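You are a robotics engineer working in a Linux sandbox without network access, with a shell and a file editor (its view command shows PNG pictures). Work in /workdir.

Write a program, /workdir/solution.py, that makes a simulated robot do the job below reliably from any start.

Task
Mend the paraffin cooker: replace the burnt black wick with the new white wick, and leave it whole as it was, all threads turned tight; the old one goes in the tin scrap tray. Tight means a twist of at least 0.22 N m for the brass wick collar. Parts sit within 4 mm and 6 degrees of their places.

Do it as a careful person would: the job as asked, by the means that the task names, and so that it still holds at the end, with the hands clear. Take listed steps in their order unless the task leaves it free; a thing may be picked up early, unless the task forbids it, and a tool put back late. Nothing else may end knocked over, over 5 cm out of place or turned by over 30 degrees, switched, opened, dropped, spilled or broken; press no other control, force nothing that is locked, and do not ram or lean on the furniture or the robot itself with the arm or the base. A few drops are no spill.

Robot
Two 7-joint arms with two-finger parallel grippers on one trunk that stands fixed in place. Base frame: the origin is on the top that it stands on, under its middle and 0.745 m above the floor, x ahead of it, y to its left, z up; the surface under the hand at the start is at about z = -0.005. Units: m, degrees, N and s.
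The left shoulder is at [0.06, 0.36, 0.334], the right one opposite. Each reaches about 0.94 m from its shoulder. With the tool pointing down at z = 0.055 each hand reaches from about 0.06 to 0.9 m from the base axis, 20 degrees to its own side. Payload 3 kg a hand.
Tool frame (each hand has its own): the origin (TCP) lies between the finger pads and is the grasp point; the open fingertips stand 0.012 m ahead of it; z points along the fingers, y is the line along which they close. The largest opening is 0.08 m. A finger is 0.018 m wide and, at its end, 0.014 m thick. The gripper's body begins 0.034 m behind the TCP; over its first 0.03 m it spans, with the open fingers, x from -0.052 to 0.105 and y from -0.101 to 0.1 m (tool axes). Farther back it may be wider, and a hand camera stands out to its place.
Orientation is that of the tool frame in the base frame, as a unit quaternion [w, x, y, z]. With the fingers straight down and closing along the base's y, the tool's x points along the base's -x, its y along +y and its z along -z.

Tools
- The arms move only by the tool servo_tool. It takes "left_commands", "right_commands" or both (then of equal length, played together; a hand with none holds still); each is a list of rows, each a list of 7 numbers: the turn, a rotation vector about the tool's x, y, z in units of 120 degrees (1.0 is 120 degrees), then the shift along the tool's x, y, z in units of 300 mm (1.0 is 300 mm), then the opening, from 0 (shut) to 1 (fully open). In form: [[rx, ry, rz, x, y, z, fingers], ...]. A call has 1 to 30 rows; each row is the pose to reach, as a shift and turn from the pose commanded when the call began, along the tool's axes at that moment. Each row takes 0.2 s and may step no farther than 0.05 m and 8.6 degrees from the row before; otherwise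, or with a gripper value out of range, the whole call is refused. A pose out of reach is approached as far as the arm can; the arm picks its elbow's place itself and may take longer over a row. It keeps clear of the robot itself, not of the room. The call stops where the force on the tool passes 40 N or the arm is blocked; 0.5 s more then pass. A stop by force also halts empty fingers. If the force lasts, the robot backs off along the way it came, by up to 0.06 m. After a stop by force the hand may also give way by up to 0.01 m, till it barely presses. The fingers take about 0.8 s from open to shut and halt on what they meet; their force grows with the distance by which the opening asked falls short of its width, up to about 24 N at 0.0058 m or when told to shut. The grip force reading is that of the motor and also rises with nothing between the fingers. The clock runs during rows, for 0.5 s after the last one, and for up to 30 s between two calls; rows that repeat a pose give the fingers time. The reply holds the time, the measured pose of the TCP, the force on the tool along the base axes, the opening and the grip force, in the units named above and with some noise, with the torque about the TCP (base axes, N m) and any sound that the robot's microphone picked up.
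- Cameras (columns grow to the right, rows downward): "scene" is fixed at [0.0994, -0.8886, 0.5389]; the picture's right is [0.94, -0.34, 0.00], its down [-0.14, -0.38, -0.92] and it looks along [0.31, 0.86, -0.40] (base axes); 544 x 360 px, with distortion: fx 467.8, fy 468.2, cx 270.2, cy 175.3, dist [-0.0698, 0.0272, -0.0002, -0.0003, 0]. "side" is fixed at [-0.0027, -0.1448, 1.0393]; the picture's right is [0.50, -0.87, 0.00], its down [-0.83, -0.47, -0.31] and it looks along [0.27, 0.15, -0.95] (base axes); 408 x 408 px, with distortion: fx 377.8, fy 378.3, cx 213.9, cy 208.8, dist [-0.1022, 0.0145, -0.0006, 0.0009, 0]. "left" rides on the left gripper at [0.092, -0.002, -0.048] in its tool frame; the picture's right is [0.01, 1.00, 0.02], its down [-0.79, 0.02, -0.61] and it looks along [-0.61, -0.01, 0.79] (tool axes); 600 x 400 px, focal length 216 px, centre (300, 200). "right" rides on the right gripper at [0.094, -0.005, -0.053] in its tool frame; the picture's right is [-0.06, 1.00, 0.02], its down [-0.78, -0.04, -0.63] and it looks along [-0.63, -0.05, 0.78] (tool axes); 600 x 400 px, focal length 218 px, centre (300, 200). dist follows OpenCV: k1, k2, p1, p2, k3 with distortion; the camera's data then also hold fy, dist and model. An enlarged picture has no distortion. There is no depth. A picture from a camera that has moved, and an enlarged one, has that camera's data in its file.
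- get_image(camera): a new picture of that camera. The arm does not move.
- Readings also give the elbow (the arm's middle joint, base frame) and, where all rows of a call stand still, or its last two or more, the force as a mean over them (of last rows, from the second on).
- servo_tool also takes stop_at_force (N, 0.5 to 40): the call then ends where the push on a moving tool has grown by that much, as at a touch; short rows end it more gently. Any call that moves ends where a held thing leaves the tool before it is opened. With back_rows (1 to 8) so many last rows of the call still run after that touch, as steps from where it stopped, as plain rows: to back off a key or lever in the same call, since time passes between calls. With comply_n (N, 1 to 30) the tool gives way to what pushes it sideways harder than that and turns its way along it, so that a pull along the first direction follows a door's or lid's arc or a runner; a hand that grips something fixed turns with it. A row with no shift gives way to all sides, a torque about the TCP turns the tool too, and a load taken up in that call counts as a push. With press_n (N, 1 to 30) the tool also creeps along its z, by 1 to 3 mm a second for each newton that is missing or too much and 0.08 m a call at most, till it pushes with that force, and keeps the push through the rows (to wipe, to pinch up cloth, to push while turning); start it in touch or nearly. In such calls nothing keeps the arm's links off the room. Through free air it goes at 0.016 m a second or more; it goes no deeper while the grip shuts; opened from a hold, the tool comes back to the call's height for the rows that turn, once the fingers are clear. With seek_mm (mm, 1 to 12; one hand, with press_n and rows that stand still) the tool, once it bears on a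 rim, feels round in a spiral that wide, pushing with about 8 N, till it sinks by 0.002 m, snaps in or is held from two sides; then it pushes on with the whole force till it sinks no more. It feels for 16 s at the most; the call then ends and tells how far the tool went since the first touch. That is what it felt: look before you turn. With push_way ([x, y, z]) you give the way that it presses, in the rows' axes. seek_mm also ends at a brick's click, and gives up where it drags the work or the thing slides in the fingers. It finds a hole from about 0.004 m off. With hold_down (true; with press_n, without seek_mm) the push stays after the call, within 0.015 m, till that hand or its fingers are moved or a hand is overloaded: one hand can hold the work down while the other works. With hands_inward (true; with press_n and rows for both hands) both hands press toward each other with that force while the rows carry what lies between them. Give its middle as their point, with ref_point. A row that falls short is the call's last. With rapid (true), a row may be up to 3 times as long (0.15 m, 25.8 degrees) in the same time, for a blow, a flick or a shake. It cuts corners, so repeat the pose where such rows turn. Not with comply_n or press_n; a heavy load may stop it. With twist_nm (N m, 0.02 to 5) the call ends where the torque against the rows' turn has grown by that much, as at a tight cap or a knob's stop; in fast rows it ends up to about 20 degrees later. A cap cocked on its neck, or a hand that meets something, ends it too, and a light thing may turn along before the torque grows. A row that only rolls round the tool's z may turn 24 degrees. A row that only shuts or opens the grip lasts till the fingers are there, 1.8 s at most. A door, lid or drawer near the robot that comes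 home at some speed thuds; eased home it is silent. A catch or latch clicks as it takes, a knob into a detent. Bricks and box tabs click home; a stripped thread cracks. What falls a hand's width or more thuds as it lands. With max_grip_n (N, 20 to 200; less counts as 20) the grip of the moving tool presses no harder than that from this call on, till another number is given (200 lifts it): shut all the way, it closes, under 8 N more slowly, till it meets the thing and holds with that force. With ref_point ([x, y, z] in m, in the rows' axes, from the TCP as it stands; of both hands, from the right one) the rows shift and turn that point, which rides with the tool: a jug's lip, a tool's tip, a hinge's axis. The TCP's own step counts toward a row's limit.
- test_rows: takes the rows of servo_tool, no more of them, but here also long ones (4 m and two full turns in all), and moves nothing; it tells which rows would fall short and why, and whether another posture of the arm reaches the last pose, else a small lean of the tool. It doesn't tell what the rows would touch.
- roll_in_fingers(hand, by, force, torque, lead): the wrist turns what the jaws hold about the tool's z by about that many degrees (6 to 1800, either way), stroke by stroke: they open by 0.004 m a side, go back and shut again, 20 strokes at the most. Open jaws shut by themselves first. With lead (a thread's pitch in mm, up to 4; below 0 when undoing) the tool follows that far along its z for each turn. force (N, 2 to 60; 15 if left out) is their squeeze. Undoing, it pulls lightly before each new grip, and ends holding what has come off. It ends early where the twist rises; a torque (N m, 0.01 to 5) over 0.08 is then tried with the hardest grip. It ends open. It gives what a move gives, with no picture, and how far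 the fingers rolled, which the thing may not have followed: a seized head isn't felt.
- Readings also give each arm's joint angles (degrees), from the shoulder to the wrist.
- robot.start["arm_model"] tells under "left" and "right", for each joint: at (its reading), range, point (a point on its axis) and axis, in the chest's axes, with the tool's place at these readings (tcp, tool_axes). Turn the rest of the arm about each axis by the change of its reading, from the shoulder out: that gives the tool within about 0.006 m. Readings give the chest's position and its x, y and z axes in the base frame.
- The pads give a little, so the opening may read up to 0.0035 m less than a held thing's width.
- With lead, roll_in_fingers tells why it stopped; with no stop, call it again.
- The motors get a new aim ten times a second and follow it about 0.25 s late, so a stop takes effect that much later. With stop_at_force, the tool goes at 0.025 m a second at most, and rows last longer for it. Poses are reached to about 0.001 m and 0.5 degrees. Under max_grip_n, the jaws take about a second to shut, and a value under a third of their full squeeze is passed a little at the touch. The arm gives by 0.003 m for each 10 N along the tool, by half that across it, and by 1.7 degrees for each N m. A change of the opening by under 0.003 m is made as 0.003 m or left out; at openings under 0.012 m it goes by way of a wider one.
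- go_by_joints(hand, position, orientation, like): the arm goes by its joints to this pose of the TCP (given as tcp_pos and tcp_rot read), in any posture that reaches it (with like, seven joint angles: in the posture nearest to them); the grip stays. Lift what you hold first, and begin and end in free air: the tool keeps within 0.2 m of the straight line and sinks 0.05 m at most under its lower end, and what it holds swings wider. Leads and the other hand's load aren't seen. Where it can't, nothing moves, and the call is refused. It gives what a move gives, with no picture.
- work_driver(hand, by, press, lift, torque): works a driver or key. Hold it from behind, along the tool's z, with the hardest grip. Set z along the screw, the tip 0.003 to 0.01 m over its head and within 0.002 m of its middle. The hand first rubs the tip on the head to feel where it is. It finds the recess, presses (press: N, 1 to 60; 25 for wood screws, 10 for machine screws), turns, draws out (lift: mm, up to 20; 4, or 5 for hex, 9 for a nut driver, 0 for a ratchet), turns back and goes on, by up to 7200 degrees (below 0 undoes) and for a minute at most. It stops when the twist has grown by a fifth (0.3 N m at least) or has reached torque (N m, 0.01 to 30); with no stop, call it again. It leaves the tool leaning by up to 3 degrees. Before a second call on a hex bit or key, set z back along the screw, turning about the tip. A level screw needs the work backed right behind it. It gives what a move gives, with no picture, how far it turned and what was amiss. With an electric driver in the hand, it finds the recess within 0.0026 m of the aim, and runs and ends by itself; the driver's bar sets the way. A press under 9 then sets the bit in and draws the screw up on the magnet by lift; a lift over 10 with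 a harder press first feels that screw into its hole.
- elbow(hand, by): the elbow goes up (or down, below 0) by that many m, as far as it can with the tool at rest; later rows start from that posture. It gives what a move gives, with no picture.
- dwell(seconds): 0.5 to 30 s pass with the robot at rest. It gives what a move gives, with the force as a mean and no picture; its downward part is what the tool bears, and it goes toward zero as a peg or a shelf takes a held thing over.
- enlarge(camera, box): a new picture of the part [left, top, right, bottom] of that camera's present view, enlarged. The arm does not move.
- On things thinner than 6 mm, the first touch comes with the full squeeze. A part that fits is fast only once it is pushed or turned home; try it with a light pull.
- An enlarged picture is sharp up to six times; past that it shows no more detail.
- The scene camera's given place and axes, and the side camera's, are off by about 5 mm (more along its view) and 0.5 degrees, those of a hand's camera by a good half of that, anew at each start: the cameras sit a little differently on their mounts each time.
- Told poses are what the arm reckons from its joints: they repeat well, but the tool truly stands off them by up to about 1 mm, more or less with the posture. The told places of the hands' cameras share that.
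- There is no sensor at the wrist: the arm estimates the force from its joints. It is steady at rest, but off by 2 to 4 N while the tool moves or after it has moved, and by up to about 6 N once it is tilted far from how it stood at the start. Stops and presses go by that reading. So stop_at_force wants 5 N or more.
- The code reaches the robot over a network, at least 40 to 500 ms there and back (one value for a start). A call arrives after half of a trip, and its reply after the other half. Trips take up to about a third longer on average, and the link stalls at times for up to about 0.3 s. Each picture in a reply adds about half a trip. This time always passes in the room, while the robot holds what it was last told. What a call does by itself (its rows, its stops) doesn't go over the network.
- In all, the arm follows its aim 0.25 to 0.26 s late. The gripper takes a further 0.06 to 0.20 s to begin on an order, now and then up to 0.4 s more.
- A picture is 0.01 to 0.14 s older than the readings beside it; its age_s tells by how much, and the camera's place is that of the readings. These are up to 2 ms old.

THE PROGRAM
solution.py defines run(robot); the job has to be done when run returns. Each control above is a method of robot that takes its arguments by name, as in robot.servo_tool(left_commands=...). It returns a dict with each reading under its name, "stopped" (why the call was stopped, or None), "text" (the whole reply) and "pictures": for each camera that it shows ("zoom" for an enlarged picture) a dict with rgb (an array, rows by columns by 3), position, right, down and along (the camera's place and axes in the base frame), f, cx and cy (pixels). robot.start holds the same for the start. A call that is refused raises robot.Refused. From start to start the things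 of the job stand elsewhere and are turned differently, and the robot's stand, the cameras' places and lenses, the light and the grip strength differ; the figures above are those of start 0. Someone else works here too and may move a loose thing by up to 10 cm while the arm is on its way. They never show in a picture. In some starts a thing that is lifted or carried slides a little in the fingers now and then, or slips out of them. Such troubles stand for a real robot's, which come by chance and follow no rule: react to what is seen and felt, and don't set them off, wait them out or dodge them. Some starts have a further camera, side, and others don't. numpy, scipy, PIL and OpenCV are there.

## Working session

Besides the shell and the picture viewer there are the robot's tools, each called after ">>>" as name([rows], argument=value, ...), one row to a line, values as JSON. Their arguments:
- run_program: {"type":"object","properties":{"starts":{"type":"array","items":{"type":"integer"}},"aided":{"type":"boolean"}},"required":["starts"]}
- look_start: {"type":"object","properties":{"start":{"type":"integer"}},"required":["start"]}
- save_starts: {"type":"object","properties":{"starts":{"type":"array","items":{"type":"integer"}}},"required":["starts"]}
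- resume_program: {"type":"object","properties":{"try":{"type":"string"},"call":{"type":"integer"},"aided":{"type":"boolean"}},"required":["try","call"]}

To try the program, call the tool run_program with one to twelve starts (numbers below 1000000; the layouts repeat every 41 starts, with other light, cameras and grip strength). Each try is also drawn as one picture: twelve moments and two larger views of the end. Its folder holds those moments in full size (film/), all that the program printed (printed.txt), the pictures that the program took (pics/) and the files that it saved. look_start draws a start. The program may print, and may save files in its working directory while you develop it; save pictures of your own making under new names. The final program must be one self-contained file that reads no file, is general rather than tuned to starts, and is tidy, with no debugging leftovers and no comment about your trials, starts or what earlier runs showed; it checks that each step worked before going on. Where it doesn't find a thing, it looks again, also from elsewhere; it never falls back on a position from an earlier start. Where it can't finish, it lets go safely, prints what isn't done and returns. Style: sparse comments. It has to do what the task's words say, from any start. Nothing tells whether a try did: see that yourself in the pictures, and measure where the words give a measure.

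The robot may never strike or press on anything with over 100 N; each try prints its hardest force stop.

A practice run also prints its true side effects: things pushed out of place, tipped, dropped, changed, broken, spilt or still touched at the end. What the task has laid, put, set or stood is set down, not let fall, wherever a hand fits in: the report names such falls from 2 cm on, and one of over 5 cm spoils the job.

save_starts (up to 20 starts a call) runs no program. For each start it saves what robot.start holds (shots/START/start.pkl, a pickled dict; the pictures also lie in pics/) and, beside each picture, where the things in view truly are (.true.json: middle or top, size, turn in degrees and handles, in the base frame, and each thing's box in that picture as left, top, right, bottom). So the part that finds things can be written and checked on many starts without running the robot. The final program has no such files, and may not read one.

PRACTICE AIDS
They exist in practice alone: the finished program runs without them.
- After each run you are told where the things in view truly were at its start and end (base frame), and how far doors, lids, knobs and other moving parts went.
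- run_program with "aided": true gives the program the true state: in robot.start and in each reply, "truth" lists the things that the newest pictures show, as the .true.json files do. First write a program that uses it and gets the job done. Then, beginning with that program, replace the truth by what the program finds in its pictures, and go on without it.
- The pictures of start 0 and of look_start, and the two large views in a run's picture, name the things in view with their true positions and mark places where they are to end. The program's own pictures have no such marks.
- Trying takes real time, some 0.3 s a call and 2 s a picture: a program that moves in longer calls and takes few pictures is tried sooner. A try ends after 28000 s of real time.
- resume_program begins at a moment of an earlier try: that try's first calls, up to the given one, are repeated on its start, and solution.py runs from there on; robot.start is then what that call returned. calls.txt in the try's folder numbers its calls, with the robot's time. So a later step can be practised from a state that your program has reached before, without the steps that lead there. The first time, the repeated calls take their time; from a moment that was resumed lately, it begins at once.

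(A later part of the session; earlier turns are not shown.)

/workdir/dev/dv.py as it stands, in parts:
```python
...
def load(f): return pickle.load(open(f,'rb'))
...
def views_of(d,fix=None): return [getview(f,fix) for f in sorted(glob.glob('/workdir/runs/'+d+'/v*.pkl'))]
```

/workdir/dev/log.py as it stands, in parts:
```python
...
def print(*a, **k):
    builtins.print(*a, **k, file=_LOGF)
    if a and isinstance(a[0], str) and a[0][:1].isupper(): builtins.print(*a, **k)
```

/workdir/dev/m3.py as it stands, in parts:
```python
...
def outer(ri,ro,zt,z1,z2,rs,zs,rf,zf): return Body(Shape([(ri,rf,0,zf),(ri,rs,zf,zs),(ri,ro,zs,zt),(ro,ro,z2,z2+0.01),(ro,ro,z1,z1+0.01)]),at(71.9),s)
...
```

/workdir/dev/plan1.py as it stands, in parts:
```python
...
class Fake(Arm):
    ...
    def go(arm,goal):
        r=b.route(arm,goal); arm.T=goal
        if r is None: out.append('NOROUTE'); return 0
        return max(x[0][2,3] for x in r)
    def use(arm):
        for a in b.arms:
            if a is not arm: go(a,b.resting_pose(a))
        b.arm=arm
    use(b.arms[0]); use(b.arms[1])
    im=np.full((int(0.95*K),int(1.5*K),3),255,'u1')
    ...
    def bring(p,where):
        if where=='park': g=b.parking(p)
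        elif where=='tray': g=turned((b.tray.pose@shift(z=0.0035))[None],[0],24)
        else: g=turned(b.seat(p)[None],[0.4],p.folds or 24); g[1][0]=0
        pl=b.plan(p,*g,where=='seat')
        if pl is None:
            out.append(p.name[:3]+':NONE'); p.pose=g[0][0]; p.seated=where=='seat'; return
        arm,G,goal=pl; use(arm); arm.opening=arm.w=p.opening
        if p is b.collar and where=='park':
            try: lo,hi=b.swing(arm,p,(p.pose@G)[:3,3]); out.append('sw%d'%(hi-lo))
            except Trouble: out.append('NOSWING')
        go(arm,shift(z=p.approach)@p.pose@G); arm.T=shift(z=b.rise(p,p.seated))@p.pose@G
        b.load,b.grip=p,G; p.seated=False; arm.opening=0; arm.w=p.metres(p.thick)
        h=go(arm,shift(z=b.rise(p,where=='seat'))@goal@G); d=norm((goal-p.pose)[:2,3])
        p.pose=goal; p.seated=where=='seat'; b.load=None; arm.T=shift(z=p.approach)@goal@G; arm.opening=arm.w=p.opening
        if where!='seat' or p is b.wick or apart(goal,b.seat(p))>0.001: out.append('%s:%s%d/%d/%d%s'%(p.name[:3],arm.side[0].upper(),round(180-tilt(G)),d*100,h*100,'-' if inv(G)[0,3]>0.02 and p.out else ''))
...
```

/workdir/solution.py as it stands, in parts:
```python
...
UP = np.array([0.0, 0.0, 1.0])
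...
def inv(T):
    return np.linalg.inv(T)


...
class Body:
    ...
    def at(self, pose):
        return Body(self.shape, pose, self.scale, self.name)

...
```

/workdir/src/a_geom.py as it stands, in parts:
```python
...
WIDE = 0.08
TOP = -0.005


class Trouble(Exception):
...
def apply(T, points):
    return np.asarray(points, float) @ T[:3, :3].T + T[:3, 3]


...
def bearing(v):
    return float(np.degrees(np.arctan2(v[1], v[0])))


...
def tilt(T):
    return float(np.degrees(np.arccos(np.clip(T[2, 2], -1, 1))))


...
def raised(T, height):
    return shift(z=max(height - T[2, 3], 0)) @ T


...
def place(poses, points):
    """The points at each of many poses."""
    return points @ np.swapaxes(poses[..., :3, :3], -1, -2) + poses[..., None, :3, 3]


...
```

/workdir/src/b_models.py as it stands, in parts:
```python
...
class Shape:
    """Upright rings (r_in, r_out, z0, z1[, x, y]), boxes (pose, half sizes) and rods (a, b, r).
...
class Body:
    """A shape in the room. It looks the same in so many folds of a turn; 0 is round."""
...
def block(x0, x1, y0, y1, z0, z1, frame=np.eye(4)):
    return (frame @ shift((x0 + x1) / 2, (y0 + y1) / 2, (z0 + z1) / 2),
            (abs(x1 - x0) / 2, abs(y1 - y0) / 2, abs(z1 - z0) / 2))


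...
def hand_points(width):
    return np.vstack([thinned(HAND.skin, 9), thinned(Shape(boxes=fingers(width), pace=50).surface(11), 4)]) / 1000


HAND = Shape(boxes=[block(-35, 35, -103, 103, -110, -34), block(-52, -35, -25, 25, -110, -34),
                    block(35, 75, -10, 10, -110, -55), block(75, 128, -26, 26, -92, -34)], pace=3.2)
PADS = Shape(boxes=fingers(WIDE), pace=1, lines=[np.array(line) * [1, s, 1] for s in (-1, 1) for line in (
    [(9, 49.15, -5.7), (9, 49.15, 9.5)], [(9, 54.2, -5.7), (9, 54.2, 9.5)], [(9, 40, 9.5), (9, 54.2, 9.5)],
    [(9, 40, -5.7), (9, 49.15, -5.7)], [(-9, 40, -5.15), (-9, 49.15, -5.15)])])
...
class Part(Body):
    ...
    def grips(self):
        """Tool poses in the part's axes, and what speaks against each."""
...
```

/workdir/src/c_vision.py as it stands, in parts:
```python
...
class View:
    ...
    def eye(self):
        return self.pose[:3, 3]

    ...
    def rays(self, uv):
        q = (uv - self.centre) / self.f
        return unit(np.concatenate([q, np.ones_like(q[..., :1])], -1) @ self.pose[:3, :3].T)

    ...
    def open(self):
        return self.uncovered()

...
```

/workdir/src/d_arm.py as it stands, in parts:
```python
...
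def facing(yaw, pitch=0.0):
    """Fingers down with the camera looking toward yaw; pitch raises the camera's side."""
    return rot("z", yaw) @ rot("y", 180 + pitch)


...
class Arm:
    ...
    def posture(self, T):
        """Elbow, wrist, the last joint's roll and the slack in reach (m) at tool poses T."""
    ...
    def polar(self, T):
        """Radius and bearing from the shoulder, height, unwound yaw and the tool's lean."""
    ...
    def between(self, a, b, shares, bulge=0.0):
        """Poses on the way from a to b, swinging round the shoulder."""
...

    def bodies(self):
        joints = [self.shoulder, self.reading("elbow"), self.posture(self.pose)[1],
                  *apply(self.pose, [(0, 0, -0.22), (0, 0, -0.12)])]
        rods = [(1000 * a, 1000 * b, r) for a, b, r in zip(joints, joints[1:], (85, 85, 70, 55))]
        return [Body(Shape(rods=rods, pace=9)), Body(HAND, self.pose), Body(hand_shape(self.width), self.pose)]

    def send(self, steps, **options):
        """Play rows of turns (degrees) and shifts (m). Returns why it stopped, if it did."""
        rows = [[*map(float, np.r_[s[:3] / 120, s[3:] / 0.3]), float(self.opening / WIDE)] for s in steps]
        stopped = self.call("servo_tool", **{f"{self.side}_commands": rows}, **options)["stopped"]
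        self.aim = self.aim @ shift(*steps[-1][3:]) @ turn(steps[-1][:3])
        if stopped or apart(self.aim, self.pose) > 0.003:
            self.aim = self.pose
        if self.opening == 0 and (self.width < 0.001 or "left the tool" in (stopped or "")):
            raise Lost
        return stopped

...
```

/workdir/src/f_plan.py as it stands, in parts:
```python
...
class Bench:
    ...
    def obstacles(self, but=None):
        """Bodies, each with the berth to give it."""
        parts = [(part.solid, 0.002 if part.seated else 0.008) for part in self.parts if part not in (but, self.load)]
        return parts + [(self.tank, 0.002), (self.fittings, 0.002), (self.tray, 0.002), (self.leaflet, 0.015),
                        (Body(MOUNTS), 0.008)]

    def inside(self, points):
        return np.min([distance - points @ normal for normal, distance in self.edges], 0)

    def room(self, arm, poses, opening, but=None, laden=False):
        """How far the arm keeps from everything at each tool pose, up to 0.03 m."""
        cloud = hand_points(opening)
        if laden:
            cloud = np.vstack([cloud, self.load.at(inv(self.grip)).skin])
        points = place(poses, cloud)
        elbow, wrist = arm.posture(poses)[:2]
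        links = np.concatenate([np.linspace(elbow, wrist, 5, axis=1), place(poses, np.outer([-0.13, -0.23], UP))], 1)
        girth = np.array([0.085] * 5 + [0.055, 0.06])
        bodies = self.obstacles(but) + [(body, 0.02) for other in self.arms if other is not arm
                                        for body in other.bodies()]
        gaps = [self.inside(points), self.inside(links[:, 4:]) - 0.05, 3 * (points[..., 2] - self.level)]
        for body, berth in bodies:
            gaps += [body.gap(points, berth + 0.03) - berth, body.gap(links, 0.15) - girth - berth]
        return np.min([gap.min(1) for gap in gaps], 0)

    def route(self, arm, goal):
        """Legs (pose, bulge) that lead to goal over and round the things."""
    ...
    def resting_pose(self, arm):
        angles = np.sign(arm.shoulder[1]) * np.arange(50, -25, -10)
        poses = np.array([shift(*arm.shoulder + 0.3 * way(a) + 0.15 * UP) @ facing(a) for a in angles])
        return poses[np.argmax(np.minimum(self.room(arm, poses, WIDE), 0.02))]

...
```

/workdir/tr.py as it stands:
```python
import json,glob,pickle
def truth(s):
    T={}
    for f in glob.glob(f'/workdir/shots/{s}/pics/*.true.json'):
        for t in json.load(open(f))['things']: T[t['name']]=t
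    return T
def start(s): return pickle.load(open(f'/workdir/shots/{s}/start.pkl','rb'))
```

```bash
cd /workdir && python3 - <<'E'
p='dev/plan1.py'; s=open(p).read()
s=s.replace('''K=280
''','''K=280
def why(b,arm,T,opening,but=None,laden=False):
    cloud=hand_points(opening)
    if laden: cloud=np.vstack([cloud,b.load.at(inv(b.grip)).skin])
    poses=T[None]; points=place(poses,cloud); elbow,wrist,roll,sl=arm.posture(poses)
    links=np.concatenate([np.linspace(elbow,wrist,5,axis=1),place(poses,np.outer([-0.13,-0.23],UP))],1); girth=np.array([0.085]*5+[0.055,0.06])
    r=[(b.inside(points).min(),'wall'),((b.inside(links[:,4:])-0.05).min(),'wallL'),(sl[0],'slack')]
    names={id(v):k for k,v in globals().items() if isinstance(v,Shape)}
    for body,berth in b.obstacles(but)+[(x,0.02) for o in b.arms if o is not arm for x in o.bodies()]:
        nm=names.get(id(body.shape),'arm'); g=body.gap(points)[0]; r.append((g.min()-berth,nm+str((cloud[g.argmin()]*1000).round().astype(int))))
        g=(body.gap(links,0.15)-girth)[0]; r.append((g.min()-berth,nm+'L%d'%g.argmin()))
    return ' '.join('%s %.0f'%(n,v*1000) for v,n in sorted(r)[:3])
VERB=len(sys.argv)>3
''')
s=s.replace('''        r=b.route(arm,goal); arm.T=goal
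''','''        r=b.route(arm,goal)
        if r is None and VERB:
            print('  noroute',arm.side,arm.polar(arm.T).round(2),arm.polar(goal).round(2))
            for h in (0.25,0.4):
                for T in arm.between(raised(arm.T,h),raised(goal,h),[0,.25,.5,.75,1]): print('      ',h,why(b,arm,T,arm.w,laden=b.load is not None))
        arm.T=goal
''')
s=s.replace('''        if pl is None:
''','''        if pl is None:
            if VERB:
                G,c=p.grips()
                for nm,P in(('from',p.pose),('to',g[0][g[1].argmin()])):
                  for a in b.arms:
                    ok=np.where(a.posture(P@G)[3]>0)[0]; r=b.room(a,(P@G)[ok],p.opening,p) if len(ok) else []
                    print('  ',p.name,nm,a.side,len(ok),[(round(180-tilt(G[k])),why(b,a,P@G[k],p.opening,p)) for k in ok[np.argsort(r)[::-1][:2]]])
''')
open(p,'w').write(s)
E
cd dev; export OMP_NUM_THREADS=1 OPENBLAS_NUM_THREADS=1; (timeout 500 python3 plan1.py "[15,21]" a 1 >/tmp/a.txt & timeout 500 python3 plan1.py "[11]" b 1 > /tmp/b.txt; wait); head -34 /tmp/a.txt | cut -c1-220; grep -v "^    " /tmp/b.txt | cut -c1-220; head -22 /tmp/b.txt
```

```text
   collar from left 20 [(0, 'armL4 -112 arm[110 -26 -92] -44 HAND[ 93 -26 -92] -43'), (0, 'armL4 -112 arm[ 93 -26 -92] -36 HAND[ 93 -26 -92] -29')]
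   collar from right 20 [(0, 'TANK[  9 -46  12] 4 slack 6 WICK[  0 -32  12] 8'), (0, 'TANK[  9 -46  12] 4 WICK[  0 -32  12] 8 slack 14')]
   collar to left 21 [(0, 'TANK[110   9 -34] -2 armL3 6 FITTINGS[ 35 -84 -34] 13'), (0, 'MOUNTS[ -35 -103  -53] -2 TANK[ 35 103 -34] -1 FITTINGS[ 93  26 -34] 3')]
   collar to right 0 []
   collar from left 0 []
   collar from right 0 []
   collar to left 20 [(0, 'armL6 -114 HANDL5 -101 armL5 -101'), (0, 'armL6 -114 HANDL5 -101 armL5 -101')]
   collar to right 20 [(0, 'TANK[  9 -46  12] 4 slack 6 WICK[  0 -32  12] 8'), (0, 'TANK[  9 -46  12] 4 WICK[  0 -32  12] 8 slack 14')]
15 pot:R0/25/30 fla:R0/22/19 cas:R7/45/21 out:R14/23/21 inn:R0/17/17 col:NONE bur:R7/37/12 new:R7/22/12 col:NONE 23s
  noroute right [ 0.53 76.55 -0.22 65.   -0.   -0.  ] [  0.73  75.39  -0.29 210.    -0.     0.  ]
       0.25 arm[ -35  103 -110] 19 HANDL0 45 armL0 45
       0.25 arm[ -35  103 -110] 23 armL5 45 HANDL0 45
       0.25 arm[-52  25 -91] 27 armL5 30 HANDL0 45
       0.25 arm[-52 -25 -91] 18 armL4 21 HANDL0 45
       0.25 arm[ -35 -103  -91] 15 armL4 17 slack 43
       0.4 arm[-35 103 -34] 11 HANDL0 45 armL0 45
       0.4 arm[-35 103 -72] 8 armL6 40 HANDL0 45
       0.4 armL6 22 arm[-52  25 -34] 36 HANDL0 45
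       0.4 armL6 4 arm[-52  -8 -34] 43 slack 45
       0.4 armL6 -12 slack -1 HAND[  18 -103 -110] 14
   burnt wick from left 54 [(35, 'arm[128 -26 -92] -35 armL6 -12 slack 1'), (42, 'arm[128 -26 -92] -42 armL2 6 MOUNTSL4 6')]
   burnt wick from right 151 [(49, 'TANK[ 0 26  2] 9 FITTINGS[ -9 -40  12] 13 MOUNTS[-35 103 -53] 39'), (49, 'TANK[ 0 26  2] 9 FITTINGS[ -9 -40  12] 16 HANDL0 45')]
   burnt wick to left 75 [(14, 'slack 2 TRAY[-10 -52  -7] 8 HAND[128  26 -48] 24'), (28, 'TRAY[-10 -52  -7] 6 HAND[128  26 -34] 14 arm[128  26 -34] 16')]
   burnt wick to right 0 []
   new wick from left 62 [(49, 'HAND[ 75  26 -48] -26 arm[ 75  26 -48] -26 arm[128  26 -34] -5'), (35, 'arm[ 75  26 -92] -27 HAND[ 75  26 -92] -27 arm[128  26 -78] -13')]
   new wick from right 6 [(28, 'MOUNTSL4 -3 slack 4 MOUNTS[ -35 -103  -91] 7'), (35, 'MOUNTS[ -35 -103  -91] -4 MOUNTSL4 5 TANKL4 7')]
   new wick to left 58 [(35, 'arm[128 -26 -92] -34 armL6 -11 slack 2'), (42, 'arm[128 -26 -92] -40 MOUNTSL4 5 armL2 6')]
   new wick to right 150 [(7, 'slack 6 TANK[ -9 -26  12] 8 FITTINGS[ -9 -26  12] 40'), (7, 'TANK[-9 26 12] 8 FITTINGS[ -9 -40  12] 24 slack 35')]
  noroute right [  0.73  75.39  -0.29 210.    -0.     0.  ] [ 0.53 76.55 -0.22 65.   -0.   -0.  ]
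       0.25 arm[ -35 -103  -91] 15 armL4 17 slack 43
       0.25 arm[-52 -25 -91] 18 armL4 21 HANDL0 45
       0.25 arm[-52  25 -91] 27 armL5 30 HANDL0 45
       0.25 arm[ -35  103 -110] 23 armL5 45 HANDL0 45
       0.25 arm[ -35  103 -110] 19 HANDL0 45 armL0 45
  noroute right [ 0.3  60.11 -0.11 71.   -0.   14.  ] [  0.72  58.88  -0.24 105.     0.    14.  ]
  noroute right [  0.72  58.88  -0.24 105.     0.    14.  ] [ 0.24 57.63 -0.15 41.   -0.   28.  ]
  noroute left [   0.53  -75.83   -0.15 -109.     -0.      0.  ] [  0.71 -74.88  -0.24 -30.     0.     0.  ]
   collar from left 20 [(0, 'TANK[  9 -48  12] 4 WICK[ 0 34 12] 8 FITTINGS[ -9 -34  12] 34'), (0, 'TANK[  9 -48  12] 4 WICK[  0 -34  12] 8 FITTINGS[-52 -25 -34] 38')]
   collar from right 0 []
   collar to left 0 []
   collar to right 20 [(0, 'armL2 -106 WICK[128  26 -34] 11 TRAY[110 -26 -34] 23'), (0, 'armL2 -106 MOUNTS[-35 103 -53] -2 WICK[128 -26 -34] 9')]
  noroute left [  0.71 -74.88  -0.24 -30.     0.     0.  ] [  0.53 -75.83  -0.21 -64.    -0.    14.  ]
   new wick from left 92 [(49, 'TRAY[-52  -8 -53] -2 MOUNTS[110  -9 -34] 1 WICK[-52 -25 -91] 2'), (49, 'TANK[ -35 -103  -72] -3 MOUNTS[ 93 -26 -34] -2 TRAY[-35  66 -34] -2')]
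   new wick from right 127 [(0, 'armL6 -40 HANDL4 -30 HAND[ -52  -25 -110] -29'), (0, 'armL6 -40 arm[128  26 -92] -35 HAND[110  26 -92] -31')]
   new wick to left 151 [(14, 'TANK[  0 -27   2] 9 FITTINGS[ -9 -41  12] 14 HANDL0 45'), (14, 'TANK[ 0 27  2] 9 slack 9 FITTINGS[-9 41 12] 14')]
   new wick to right 61 [(49, 'slack 3 TANK[-9 27 12] 9 FITTINGS[ -9 -41  12] 15'), (49, 'TANK[ -9 -27  12] 9 FITTINGS[  0 -41  12] 20 slack 27')]
   collar from left 0 []
   collar from right 20 [(0, 'wall -2 wallL 2 slack 18'), (0, 'wall -3 wallL 2 slack 18')]
   collar to left 20 [(0, 'TANK[  9 -48  12] 4 WICK[ 0 34 12] 8 FITTINGS[ -9 -34  12] 34'), (0, 'TANK[  9 -48  12] 4 WICK[  0 -34  12] 8 FITTINGS[-52 -25 -34] 38')]
   collar to right 0 []
  noroute left [  0.71 -74.88  -0.24 -30.     0.     0.  ] [   0.53  -75.83   -0.15 -109.     -0.      0.  ]
   outer sleeve from left 0 []
   outer sleeve from right 99 [(49, 'wallL 42 STAND_HULL[ 35 103 -34] 44 HANDL0 45'), (42, 'STAND_HULL[ 35 103 -34] 39 HANDL0 45 armL0 45')]
   outer sleeve to left 155 [(0, 'INNER[-18  -9 -34] 14 WICK[  0 -36  12] 31 TANK[  0 -36  12] 32'), (0, 'INNER[-18  -9 -34] 14 WICK[  0 -36  12] 31 TANK[  0 -36  12] 32')]
   outer sleeve to right 50 [(28, 'armL5 -74 HANDL5 -69 arm[  48  -10 -110] -53'), (49, 'armL5 -75 HANDL5 -74 armL3 -62')]
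  noroute left [  0.39 -15.98  -0.24 -75.     0.     7.  ] [   0.49  -72.23   -0.11 -109.      0.      7.  ]
   pot stand from left 0 []
   pot stand from right 23 [(28, 'slack 15 HANDL0 45 armL0 45'), (28, 'slack 8 armL3 42 HANDL0 45')]
   pot stand to left 32 [(28, 'SPREADER[ -9 -10  12] 17 OUTER[ -9 -10  12] 22 INNER[ -9 -10  12] 22'), (28, 'slack 3 SPREADER[ -9 -10  12] 17 OUTER[ -9 -10  12] 22')]
   pot stand to right 5 [(28, 'armL4 -138 HANDL5 -70 armL5 -67'), (28, 'armL4 -147 HANDL5 -67 armL5 -67')]
11 pot:R28/39/32 fla:R28/37/19 NOROUTE cas:R14/43/0- NOROUTE out:R28/47/22 NOROUTE inn:L0/17/0 col:NONE NOROUTE bur:L14/21/13 new:NONE col:NONE NOROUTE out:NONE NOROUTE pot:NONE 32s
  noroute right [ 0.3  60.11 -0.11 71.   -0.   14.  ] [  0.72  58.88  -0.24 105.     0.    14.  ]
       0.25 HANDL0 45 armL0 45 armL0 45
       0.25 HANDL0 45 armL0 45 armL0 45
       0.25 HANDL6 -30 armL6 -30 armL0 45
       0.25 armL4 -55 HANDL4 -54 armL6 3
       0.25 armL4 -64 HANDL3 -63 armL4 -15
       0.4 HANDL0 45 armL0 45 armL0 45
       0.4 HANDL0 45 armL0 45 armL0 45
       0.4 HANDL6 -43 armL6 -34 armL6 -8
       0.4 armL6 -91 armL5 -80 HANDL4 -77
       0.4 armL4 -118 HANDL3 -101 armL3 -99
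  noroute right [  0.72  58.88  -0.24 105.     0.    14.  ] [ 0.24 57.63 -0.15 41.   -0.   28.  ]
       0.25 armL4 -64 HANDL3 -63 armL4 -15
       0.25 armL4 -57 HANDL4 -57 armL6 8
       0.25 armL6 -23 HANDL6 -22 armL0 45
       0.25 HANDL0 45 armL0 45 armL0 45
       0.25 HANDL0 45 armL0 45 armL0 45
       0.4 armL4 -118 HANDL3 -101 armL3 -99
       0.4 armL6 -86 HANDL4 -76 armL5 -75
       0.4 HANDL6 -50 armL6 -41 armL6 -4
       0.4 HANDL0 45 armL0 45 armL0 45
       0.4 HANDL0 45 armL0 45 armL0 45
```

```bash
cd /workdir/dev && cat > /tmp/w.py <<'E'
import sys; sys.path.insert(0,'/workdir/dev')
from dv import *
for d in sorted(glob.glob('/workdir/runs/013*')):
    fx,P,s,LP,ls,ed=load(d+'/cal2.pkl'); print(d[-8:],round(bearing(ed[0][0]),1),[round(float(e[1]),2) for e in ed],[round(float(e[1]-e[0]@P[:3,3]),2) for e in ed])
d='013_start43'; fx,P,s,LP,ls,ed=load('/workdir/runs/'+d+'/cal2.pkl'); vs=views_of(d,fx); v=vs[2]
for u in ((791-600,365),(793-600,395)):
    r=v.rays(np.array([600-u[0],400-u[1]],float)); p=v.eye+r*(-0.745-v.eye[2])/r[2]; print(p,p@ed[1][0]-ed[1][1])
E
python3 /tmp/w.py; cd /workdir; python3 -c "
import cv2,numpy as np
ims=[cv2.resize(cv2.imread(f'shots/{s}/pics/000_scene.png') if cv2.imread(f'shots/{s}/pics/000_scene.png') is not None else np.zeros((9,9,3),'u1'),(544,360)) for s in (2,11,21,4,13,29)]
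M=np.vstack([np.hstack(ims[:3]),np.hstack(ims[3:])]); cv2.imwrite('v/b.png',(255*(M/255)**0.7).astype('u1'))"; ls shots/2/pics
```

```text
start103 3.7 [0.76, 0.87, -0.07, 0.4] [0.56, 0.73, 0.12, 0.55]
_start43 3.7 [0.74, 0.47, 0.09, 0.81] [0.45, 0.68, 0.38, 0.61]
_start45 6.8 [0.75, 0.59, 0.09, 0.69] [0.51, 0.74, 0.33, 0.54]
_start47 0.0 [0.74, 0.62, 0.09, 0.67] [0.53, 0.7, 0.31, 0.59]
_start48 -2.3 [0.65, 0.51, -0.12, 0.78] [0.42, 0.67, 0.1, 0.62]
_start50 6.0 [0.76, 0.61, 0.07, 0.67] [0.53, 0.74, 0.3, 0.54]
_start55 -5.2 [0.76, 0.56, 0.07, 0.72] [0.43, 0.73, 0.41, 0.55]
_start57 -6.8 [0.62, 0.66, -0.06, 0.63] [0.39, 0.78, 0.17, 0.51]
_start63 -4.5 [0.74, 0.59, 0.1, 0.7] [0.49, 0.72, 0.35, 0.57]
_start70 -3.7 [0.74, 0.54, 0.09, 0.75] [0.39, 0.65, 0.44, 0.64]
_start77 5.2 [0.74, 0.61, 0.09, 0.67] [0.53, 0.73, 0.31, 0.56]
_start93 -5.2 [0.61, 0.42, 0.07, 0.87] [0.4, 0.55, 0.27, 0.74]
[-0.655   0.5907 -0.745 ] 0.1593817630537004
[-0.8194  0.5688 -0.745 ] 0.14827567473546271
000_left.json
000_left.png
000_left.true.json
000_right.json
000_right.png
000_right.true.json
000_scene.json
000_scene.png
000_scene.true.json
000_side.json
000_side.png
000_side.true.json
```

View /workdir/v/scenes.png

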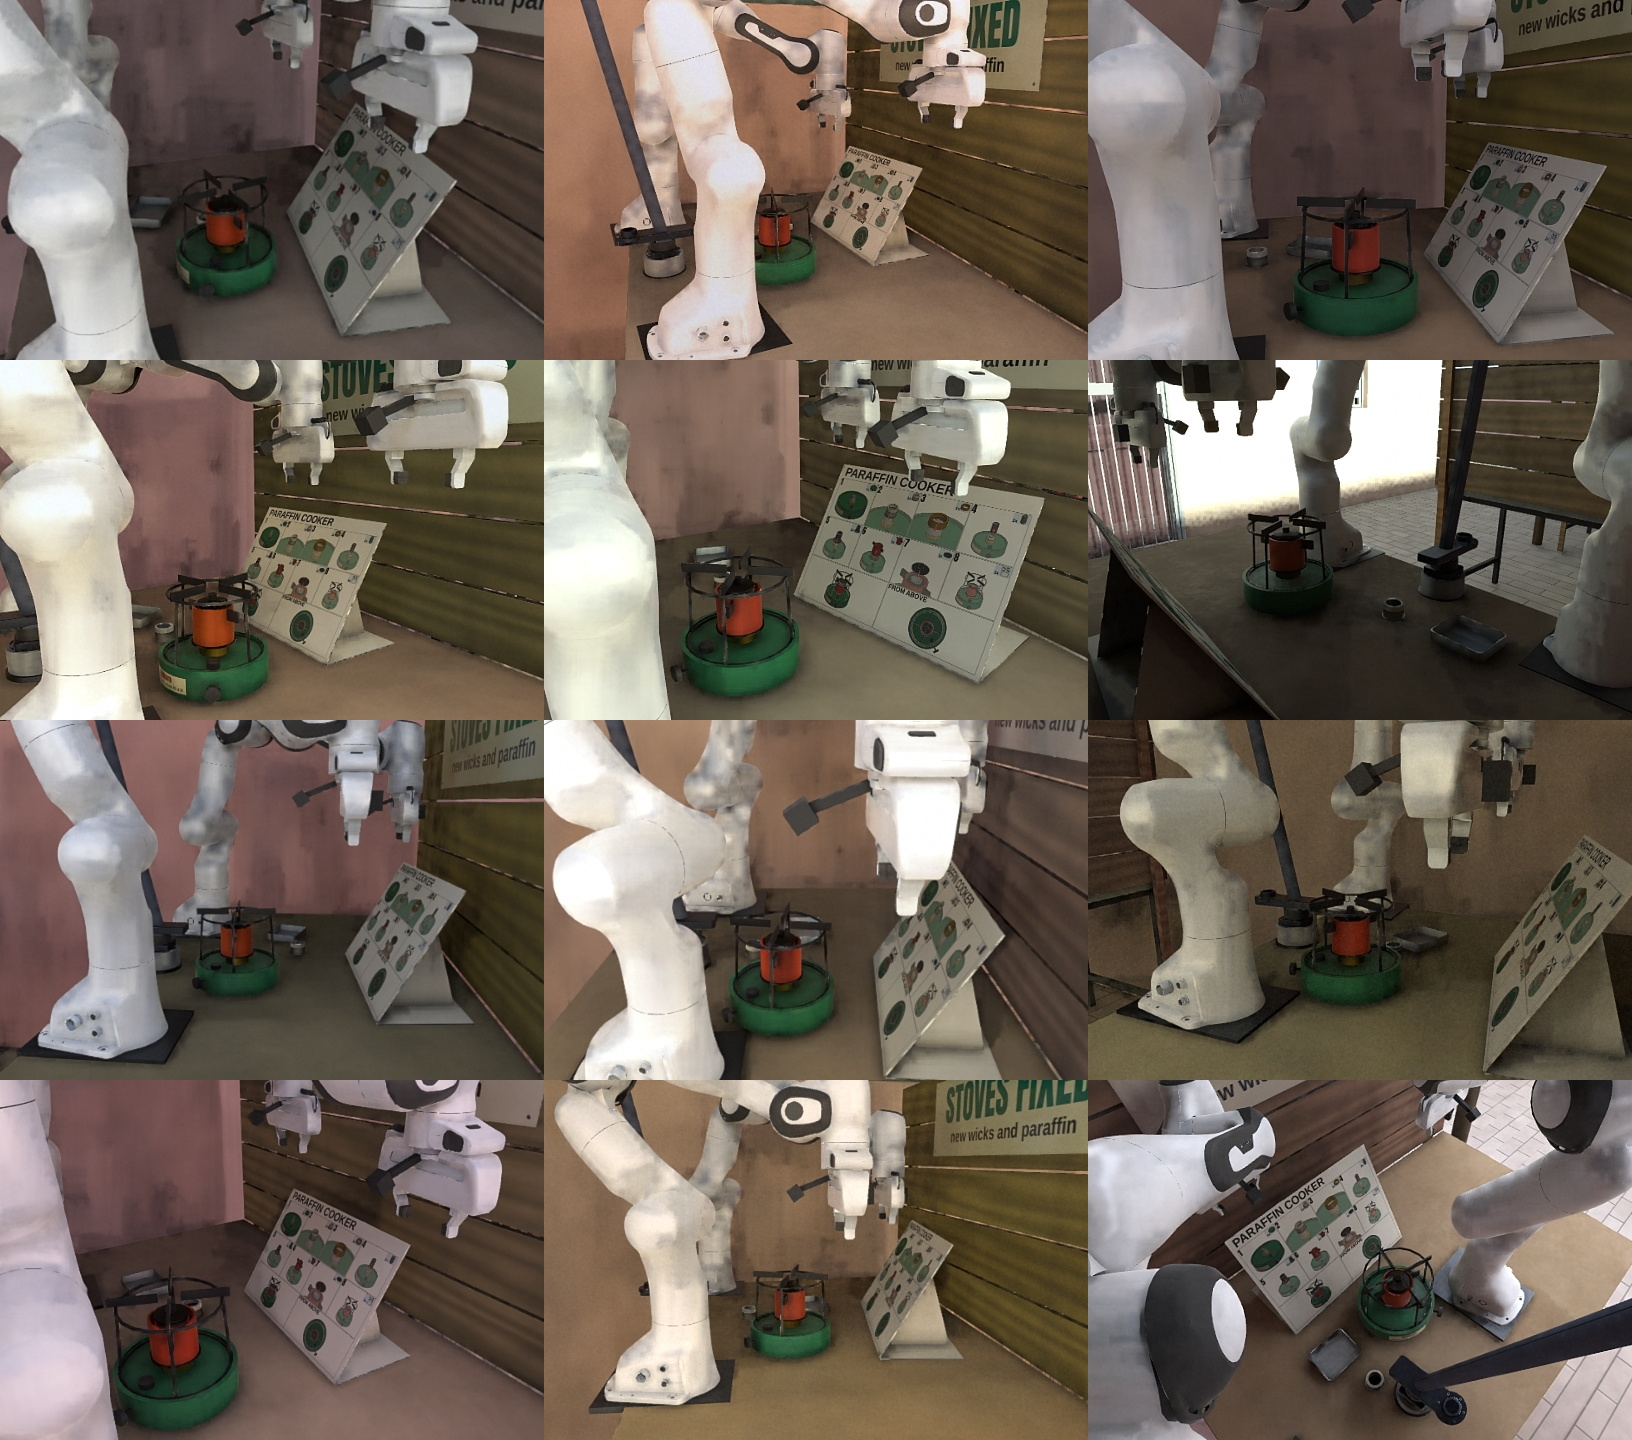

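```bash
cd /workdir && python3 - <<'E'
p='src/a_geom.py'; s=open(p).read()
s=s.replace("TOP = -0.005\n","TOP = -0.005\nOVERHANG = (0.2, 0.0, 0.1)  # how far an arm may pass the table's right, far and left edges\n")
open(p,'w').write(s)
p='src/d_arm.py'; s=open(p).read()
a=s.index('    def bodies('); b=s.index('    def send(')
s=s[:a]+'''    def bodies(self, T):
        joints = [self.shoulder, *self.posture(T)[:2], *apply(T, [(0, 0, -0.22), (0, 0, -0.12)])]
        rods = [(1000 * a, 1000 * b, r) for a, b, r in zip(joints, joints[1:], (85, 85, 70, 55))]
        return [Body(Shape(rods=rods, pace=9)), Body(HAND, T), Body(PADS, T)]

'''+s[b:]
open(p,'w').write(s)
p='src/b_models.py'; s=open(p).read()
s=s.replace("block(75, 128, -26, 26, -92, -34)","block(75, 128, -22, 22, -92, -34)")
open(p,'w').write(s)
p='src/f_plan.py'; s=open(p).read()
s=s.replace('''    def inside(self, points):
        return np.min([distance - points @ normal for normal, distance in self.edges], 0)
''','''    def inside(self, points, beyond=(0, 0, 0)):
        return np.min([distance + extra - points @ normal for (normal, distance), extra in zip(self.edges, beyond)], 0)
''')
s=s.replace('''        bodies = self.obstacles(but) + [(body, 0.02) for other in self.arms if other is not arm
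                                        for body in other.bodies()]
        gaps = [self.inside(points), self.inside(links[:, 4:]) - 0.05, 3 * (points[..., 2] - self.level)]
''','''        bodies = self.obstacles(but) + [(body, 0.02) for other in self.arms if other is not arm for body in other.idle]
        gaps = [self.inside(points, OVERHANG), self.inside(links, OVERHANG) - girth, 3 * (points[..., 2] - self.level)]
''')
s=s.replace("0.15 * UP) @ facing(a)","0.26 * UP) @ facing(a)").replace("self.room(arm, poses, WIDE), 0.02))","self.room(arm, poses, WIDE), 0.01))")
open(p,'w').write(s)
p='dev/plan1.py'; s=open(p).read()
s=s.replace("o.bodies()","o.idle").replace("b.inside(points)","b.inside(points,OVERHANG)").replace("b.inside(links[:,4:])-0.05","b.inside(links,OVERHANG)-girth")
s=s.replace('''            if a is not arm: go(a,b.resting_pose(a))
''','''            if a is not arm: go(a,b.resting_pose(a)); a.idle=a.bodies(a.T)
''').replace("    use(b.arms[0]); use","    for a in b.arms: a.idle=a.bodies(a.T)\n    use(b.arms[0]); use")
open(p,'w').write(s)
E
cd dev; export OMP_NUM_THREADS=1 OPENBLAS_NUM_THREADS=1; (timeout 560 python3 plan1.py "range(20)" a >/tmp/a.txt & timeout 560 python3 plan1.py "range(20,40)" b > /tmp/b.txt; wait); cat /tmp/a.txt /tmp/b.txt
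```

```text
0 pot:R0/35/29 fla:R21/20/19 cas:R14/38/21 NOROUTE out:R7/40/0 inn:R14/17/17 sw260 NOROUTE col:L0/21/0 bur:R7/28/12 new:R14/16/12 NOROUTE NOROUTE 23s
1 pot:R0/27/32 fla:R7/21/20 cas:R7/43/23- out:R7/31/23 inn:R7/18/19 sw260 col:L0/49/12 bur:L14/34/14 new:L7/21/13 22s
2 pot:R21/26/32 fla:R14/19/19 cas:L0/41/22 out:L0/20/22 inn:L7/17/18 sw260 col:L0/19/12 bur:L14/31/13 new:L21/30/13 16s
3 pot:R21/25/30 fla:R14/18/18 cas:L7/51/20 out:L0/19/20 inn:L0/17/17 sw260 col:L0/56/27 bur:L28/40/12 new:L14/23/12 24s
5 pot:R28/26/32 fla:L0/19/19 cas:L7/34/22 out:L0/20/22 inn:L0/16/18 sw260 col:L0/52/13 bur:L35/41/13 new:L7/24/13 18s
6 pot:R0/24/29 fla:R7/18/18 cas:R21/21/21 out:R7/20/21 inn:R7/28/17 sw260 col:L0/52/27 bur:L21/39/12 new:L14/26/12 25s
7 pot:L0/47/29 fla:L7/18/18 cas:L0/23/20 out:R28/36/21 inn:L0/17/16 sw260 NOROUTE col:L0/63/0 NOROUTE bur:L14/32/12 new:L14/22/12 NOROUTE NOROUTE 38s
8 pot:R28/25/30 fla:L0/19/18 cas:L0/21/21 out:L0/19/21 inn:L0/28/17 sw260 col:L0/51/11 bur:L14/28/12 new:L7/17/12 20s
9 pot:R0/27/33 fla:R7/21/20 cas:L0/50/23 out:L0/19/23 inn:L7/18/18 sw260 NOROUTE col:L0/63/0 bur:R7/41/13 new:R7/25/13 22s
10 pot:R21/26/30 fla:R14/17/19 cas:L0/48/21 out:L0/19/21 inn:L0/19/17 sw260 NOROUTE col:L0/59/0 NOROUTE bur:L7/27/13 new:L14/22/13 NOROUTE NOROUTE 33s
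11 pot:R28/39/32 fla:R28/37/19 cas:L7/43/22 NOROUTE out:L0/20/0 NOROUTE inn:L42/35/18 sw260 NOROUTE col:L0/59/0 NOROUTE bur:L14/21/13 new:NONE NOROUTE NOROUTE NOROUTE NOROUTE 43s
12 pot:L0/26/32 fla:L7/18/20 cas:L0/44/22 out:L0/19/23 inn:L7/17/18 sw260 NOROUTE col:L0/57/0 NOROUTE bur:L7/30/13 new:L35/31/13 NOROUTE NOROUTE 32s
13 pot:R0/35/32 fla:R0/23/20 cas:R0/38/22 out:R14/19/23 inn:R7/18/18 sw260 NOROUTE col:L0/23/0 bur:R0/29/13 new:R0/22/13 NOROUTE 20s
14 pot:R0/28/33 fla:R7/20/21 cas:L0/42/23 out:L7/47/23 inn:L0/20/19 sw260 col:L0/55/13 bur:L14/33/14 new:L42/27/14 18s
15 pot:R0/25/30 fla:R0/22/19 cas:L0/24/21 out:L0/20/21 inn:L0/18/17 sw260 col:L0/45/25 bur:L14/37/12 new:L7/22/12 NOROUTE 21s
16 pot:L0/25/32 fla:L14/20/20 cas:L0/56/22 out:L7/58/22 inn:L7/17/18 sw260 col:L0/71/17 bur:L28/36/13 new:L35/32/13 25s
17 pot:R28/25/30 fla:R21/18/19 cas:L7/32/21 out:L0/44/21 inn:L0/17/17 sw260 col:L0/18/11 bur:L21/32/13 new:L7/21/12 16s
18 pot:R0/26/32 fla:R0/32/19 cas:R0/46/21 out:R7/19/23 inn:R0/17/18 sw260 NOROUTE col:L0/22/0 NOROUTE bur:L21/30/13 new:L7/22/13 NOROUTE NOROUTE 24s
19 NOROUTE pot:L0/26/0 NOROUTE fla:L7/17/18 cas:L7/35/20 out:L0/49/20 inn:L0/16/16 sw260 col:L0/62/11 bur:R28/40/12 new:R28/25/12 NOROUTE NOROUTE 23s
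21 pot:R0/27/29 fla:R0/19/18 cas:R0/40/20 out:R0/19/20 inn:R7/18/17 sw260 NOROUTE col:R0/20/0 bur:L28/41/12 new:L35/31/12 NOROUTE 17s
22 pot:L0/53/30 NOROUTE fla:L0/20/0 NOROUTE cas:L14/56/21 out:L28/45/21 inn:L0/16/17 sw260 col:L0/44/32 bur:L7/32/12 new:L14/27/12 NOROUTE NOROUTE 27s
23 pot:R21/41/30 fla:R14/25/19 cas:L0/21/21 out:R14/39/21 inn:R14/17/17 col:NONE bur:R14/21/12 new:R14/17/12 col:NONE 18s
24 NOROUTE pot:L0/25/0 fla:L7/18/18 cas:L7/53/20 out:L0/25/20 inn:L7/17/17 sw260 NOROUTE col:L0/67/0 NOROUTE bur:L21/41/12 new:L21/30/12 NOROUTE NOROUTE NOROUTE 34s
25 pot:R14/27/32 fla:R7/19/19 cas:R0/49/22 out:R7/44/22 inn:R7/18/18 sw260 NOROUTE col:L0/50/0 bur:R7/28/13 new:R7/30/13 NOROUTE 27s
26 pot:L0/25/30 fla:L0/19/19 cas:L0/21/22 out:L0/26/21 inn:L7/42/18 sw260 NOROUTE col:L0/58/0 NOROUTE bur:L21/31/13 new:L14/19/13 NOROUTE NOROUTE 33s
27 pot:R0/24/29 fla:R0/25/18 cas:R7/42/21 out:R0/20/21 inn:R0/17/17 sw260 NOROUTE col:L0/20/0 NOROUTE bur:L14/29/12 new:R14/15/12 NOROUTE 19s
28 pot:R28/25/30 fla:R21/18/19 cas:L7/21/21 out:L0/19/21 inn:L0/16/17 sw260 col:L0/49/13 bur:L28/39/13 new:L7/31/13 19s
29 pot:R0/31/31 fla:R0/23/19 cas:L0/24/21 NOROUTE out:L0/19/0 inn:L0/20/18 sw260 col:L0/43/17 bur:R7/37/16 new:R14/20/13 NOROUTE 20s
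30 pot:R28/28/33 fla:R14/19/20 cas:L7/46/22 out:L0/18/23 inn:L0/17/18 sw260 col:L0/59/12 bur:L14/31/13 new:L14/18/13 NOROUTE 20s
31 pot:R0/26/32 fla:R7/19/20 NOROUTE cas:L0/23/0 NOROUTE out:L0/19/23 inn:L0/17/18 sw260 col:L0/28/12 bur:L14/36/13 new:L7/22/13 NOROUTE NOROUTE 18s
32 pot:R21/37/32 fla:R14/20/20 cas:L0/47/22 out:L0/20/22 inn:L0/19/18 sw260 col:L0/35/12 bur:L7/26/13 new:L28/33/13 17s
33 pot:R0/30/30 fla:R7/19/19 cas:L0/45/21 out:L0/31/21 inn:L0/18/17 sw260 col:L0/57/12 bur:L14/40/13 new:L14/23/13 17s
34 pot:R21/27/33 fla:R14/20/20 cas:R7/36/23- out:R14/21/23 inn:R14/18/18 sw260 col:L0/29/12 bur:L14/39/13 new:L14/25/13 16s
35 pot:L0/37/29 fla:L0/18/18 cas:L0/21/20 out:L0/20/20 inn:L0/17/16 sw260 col:L0/50/17 NOROUTE bur:L35/37/13 new:L7/16/12 21s
36 pot:L0/27/30 fla:L14/19/19 cas:L0/45/21 out:L0/19/22 inn:L14/17/17 sw260 NOROUTE col:L0/57/0 NOROUTE bur:R35/35/0 new:R7/35/12 NOROUTE NOROUTE 27s
37 pot:R21/27/31 fla:R14/19/19 cas:L0/51/21 out:L0/20/21 inn:L0/19/17 sw260 col:L0/38/11 bur:L14/37/12 new:L7/23/12 15s
38 pot:R28/26/32 fla:R21/21/20 cas:L0/49/22 out:L0/20/22 inn:L0/16/18 sw260 col:L0/61/22 bur:L21/44/13 new:L14/26/13 24s
39 pot:R28/25/31 fla:R21/18/19 cas:L0/24/21 out:L7/19/22 inn:L0/16/17 sw260 col:L0/61/27 bur:L28/42/13 new:L14/30/12 23s
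```

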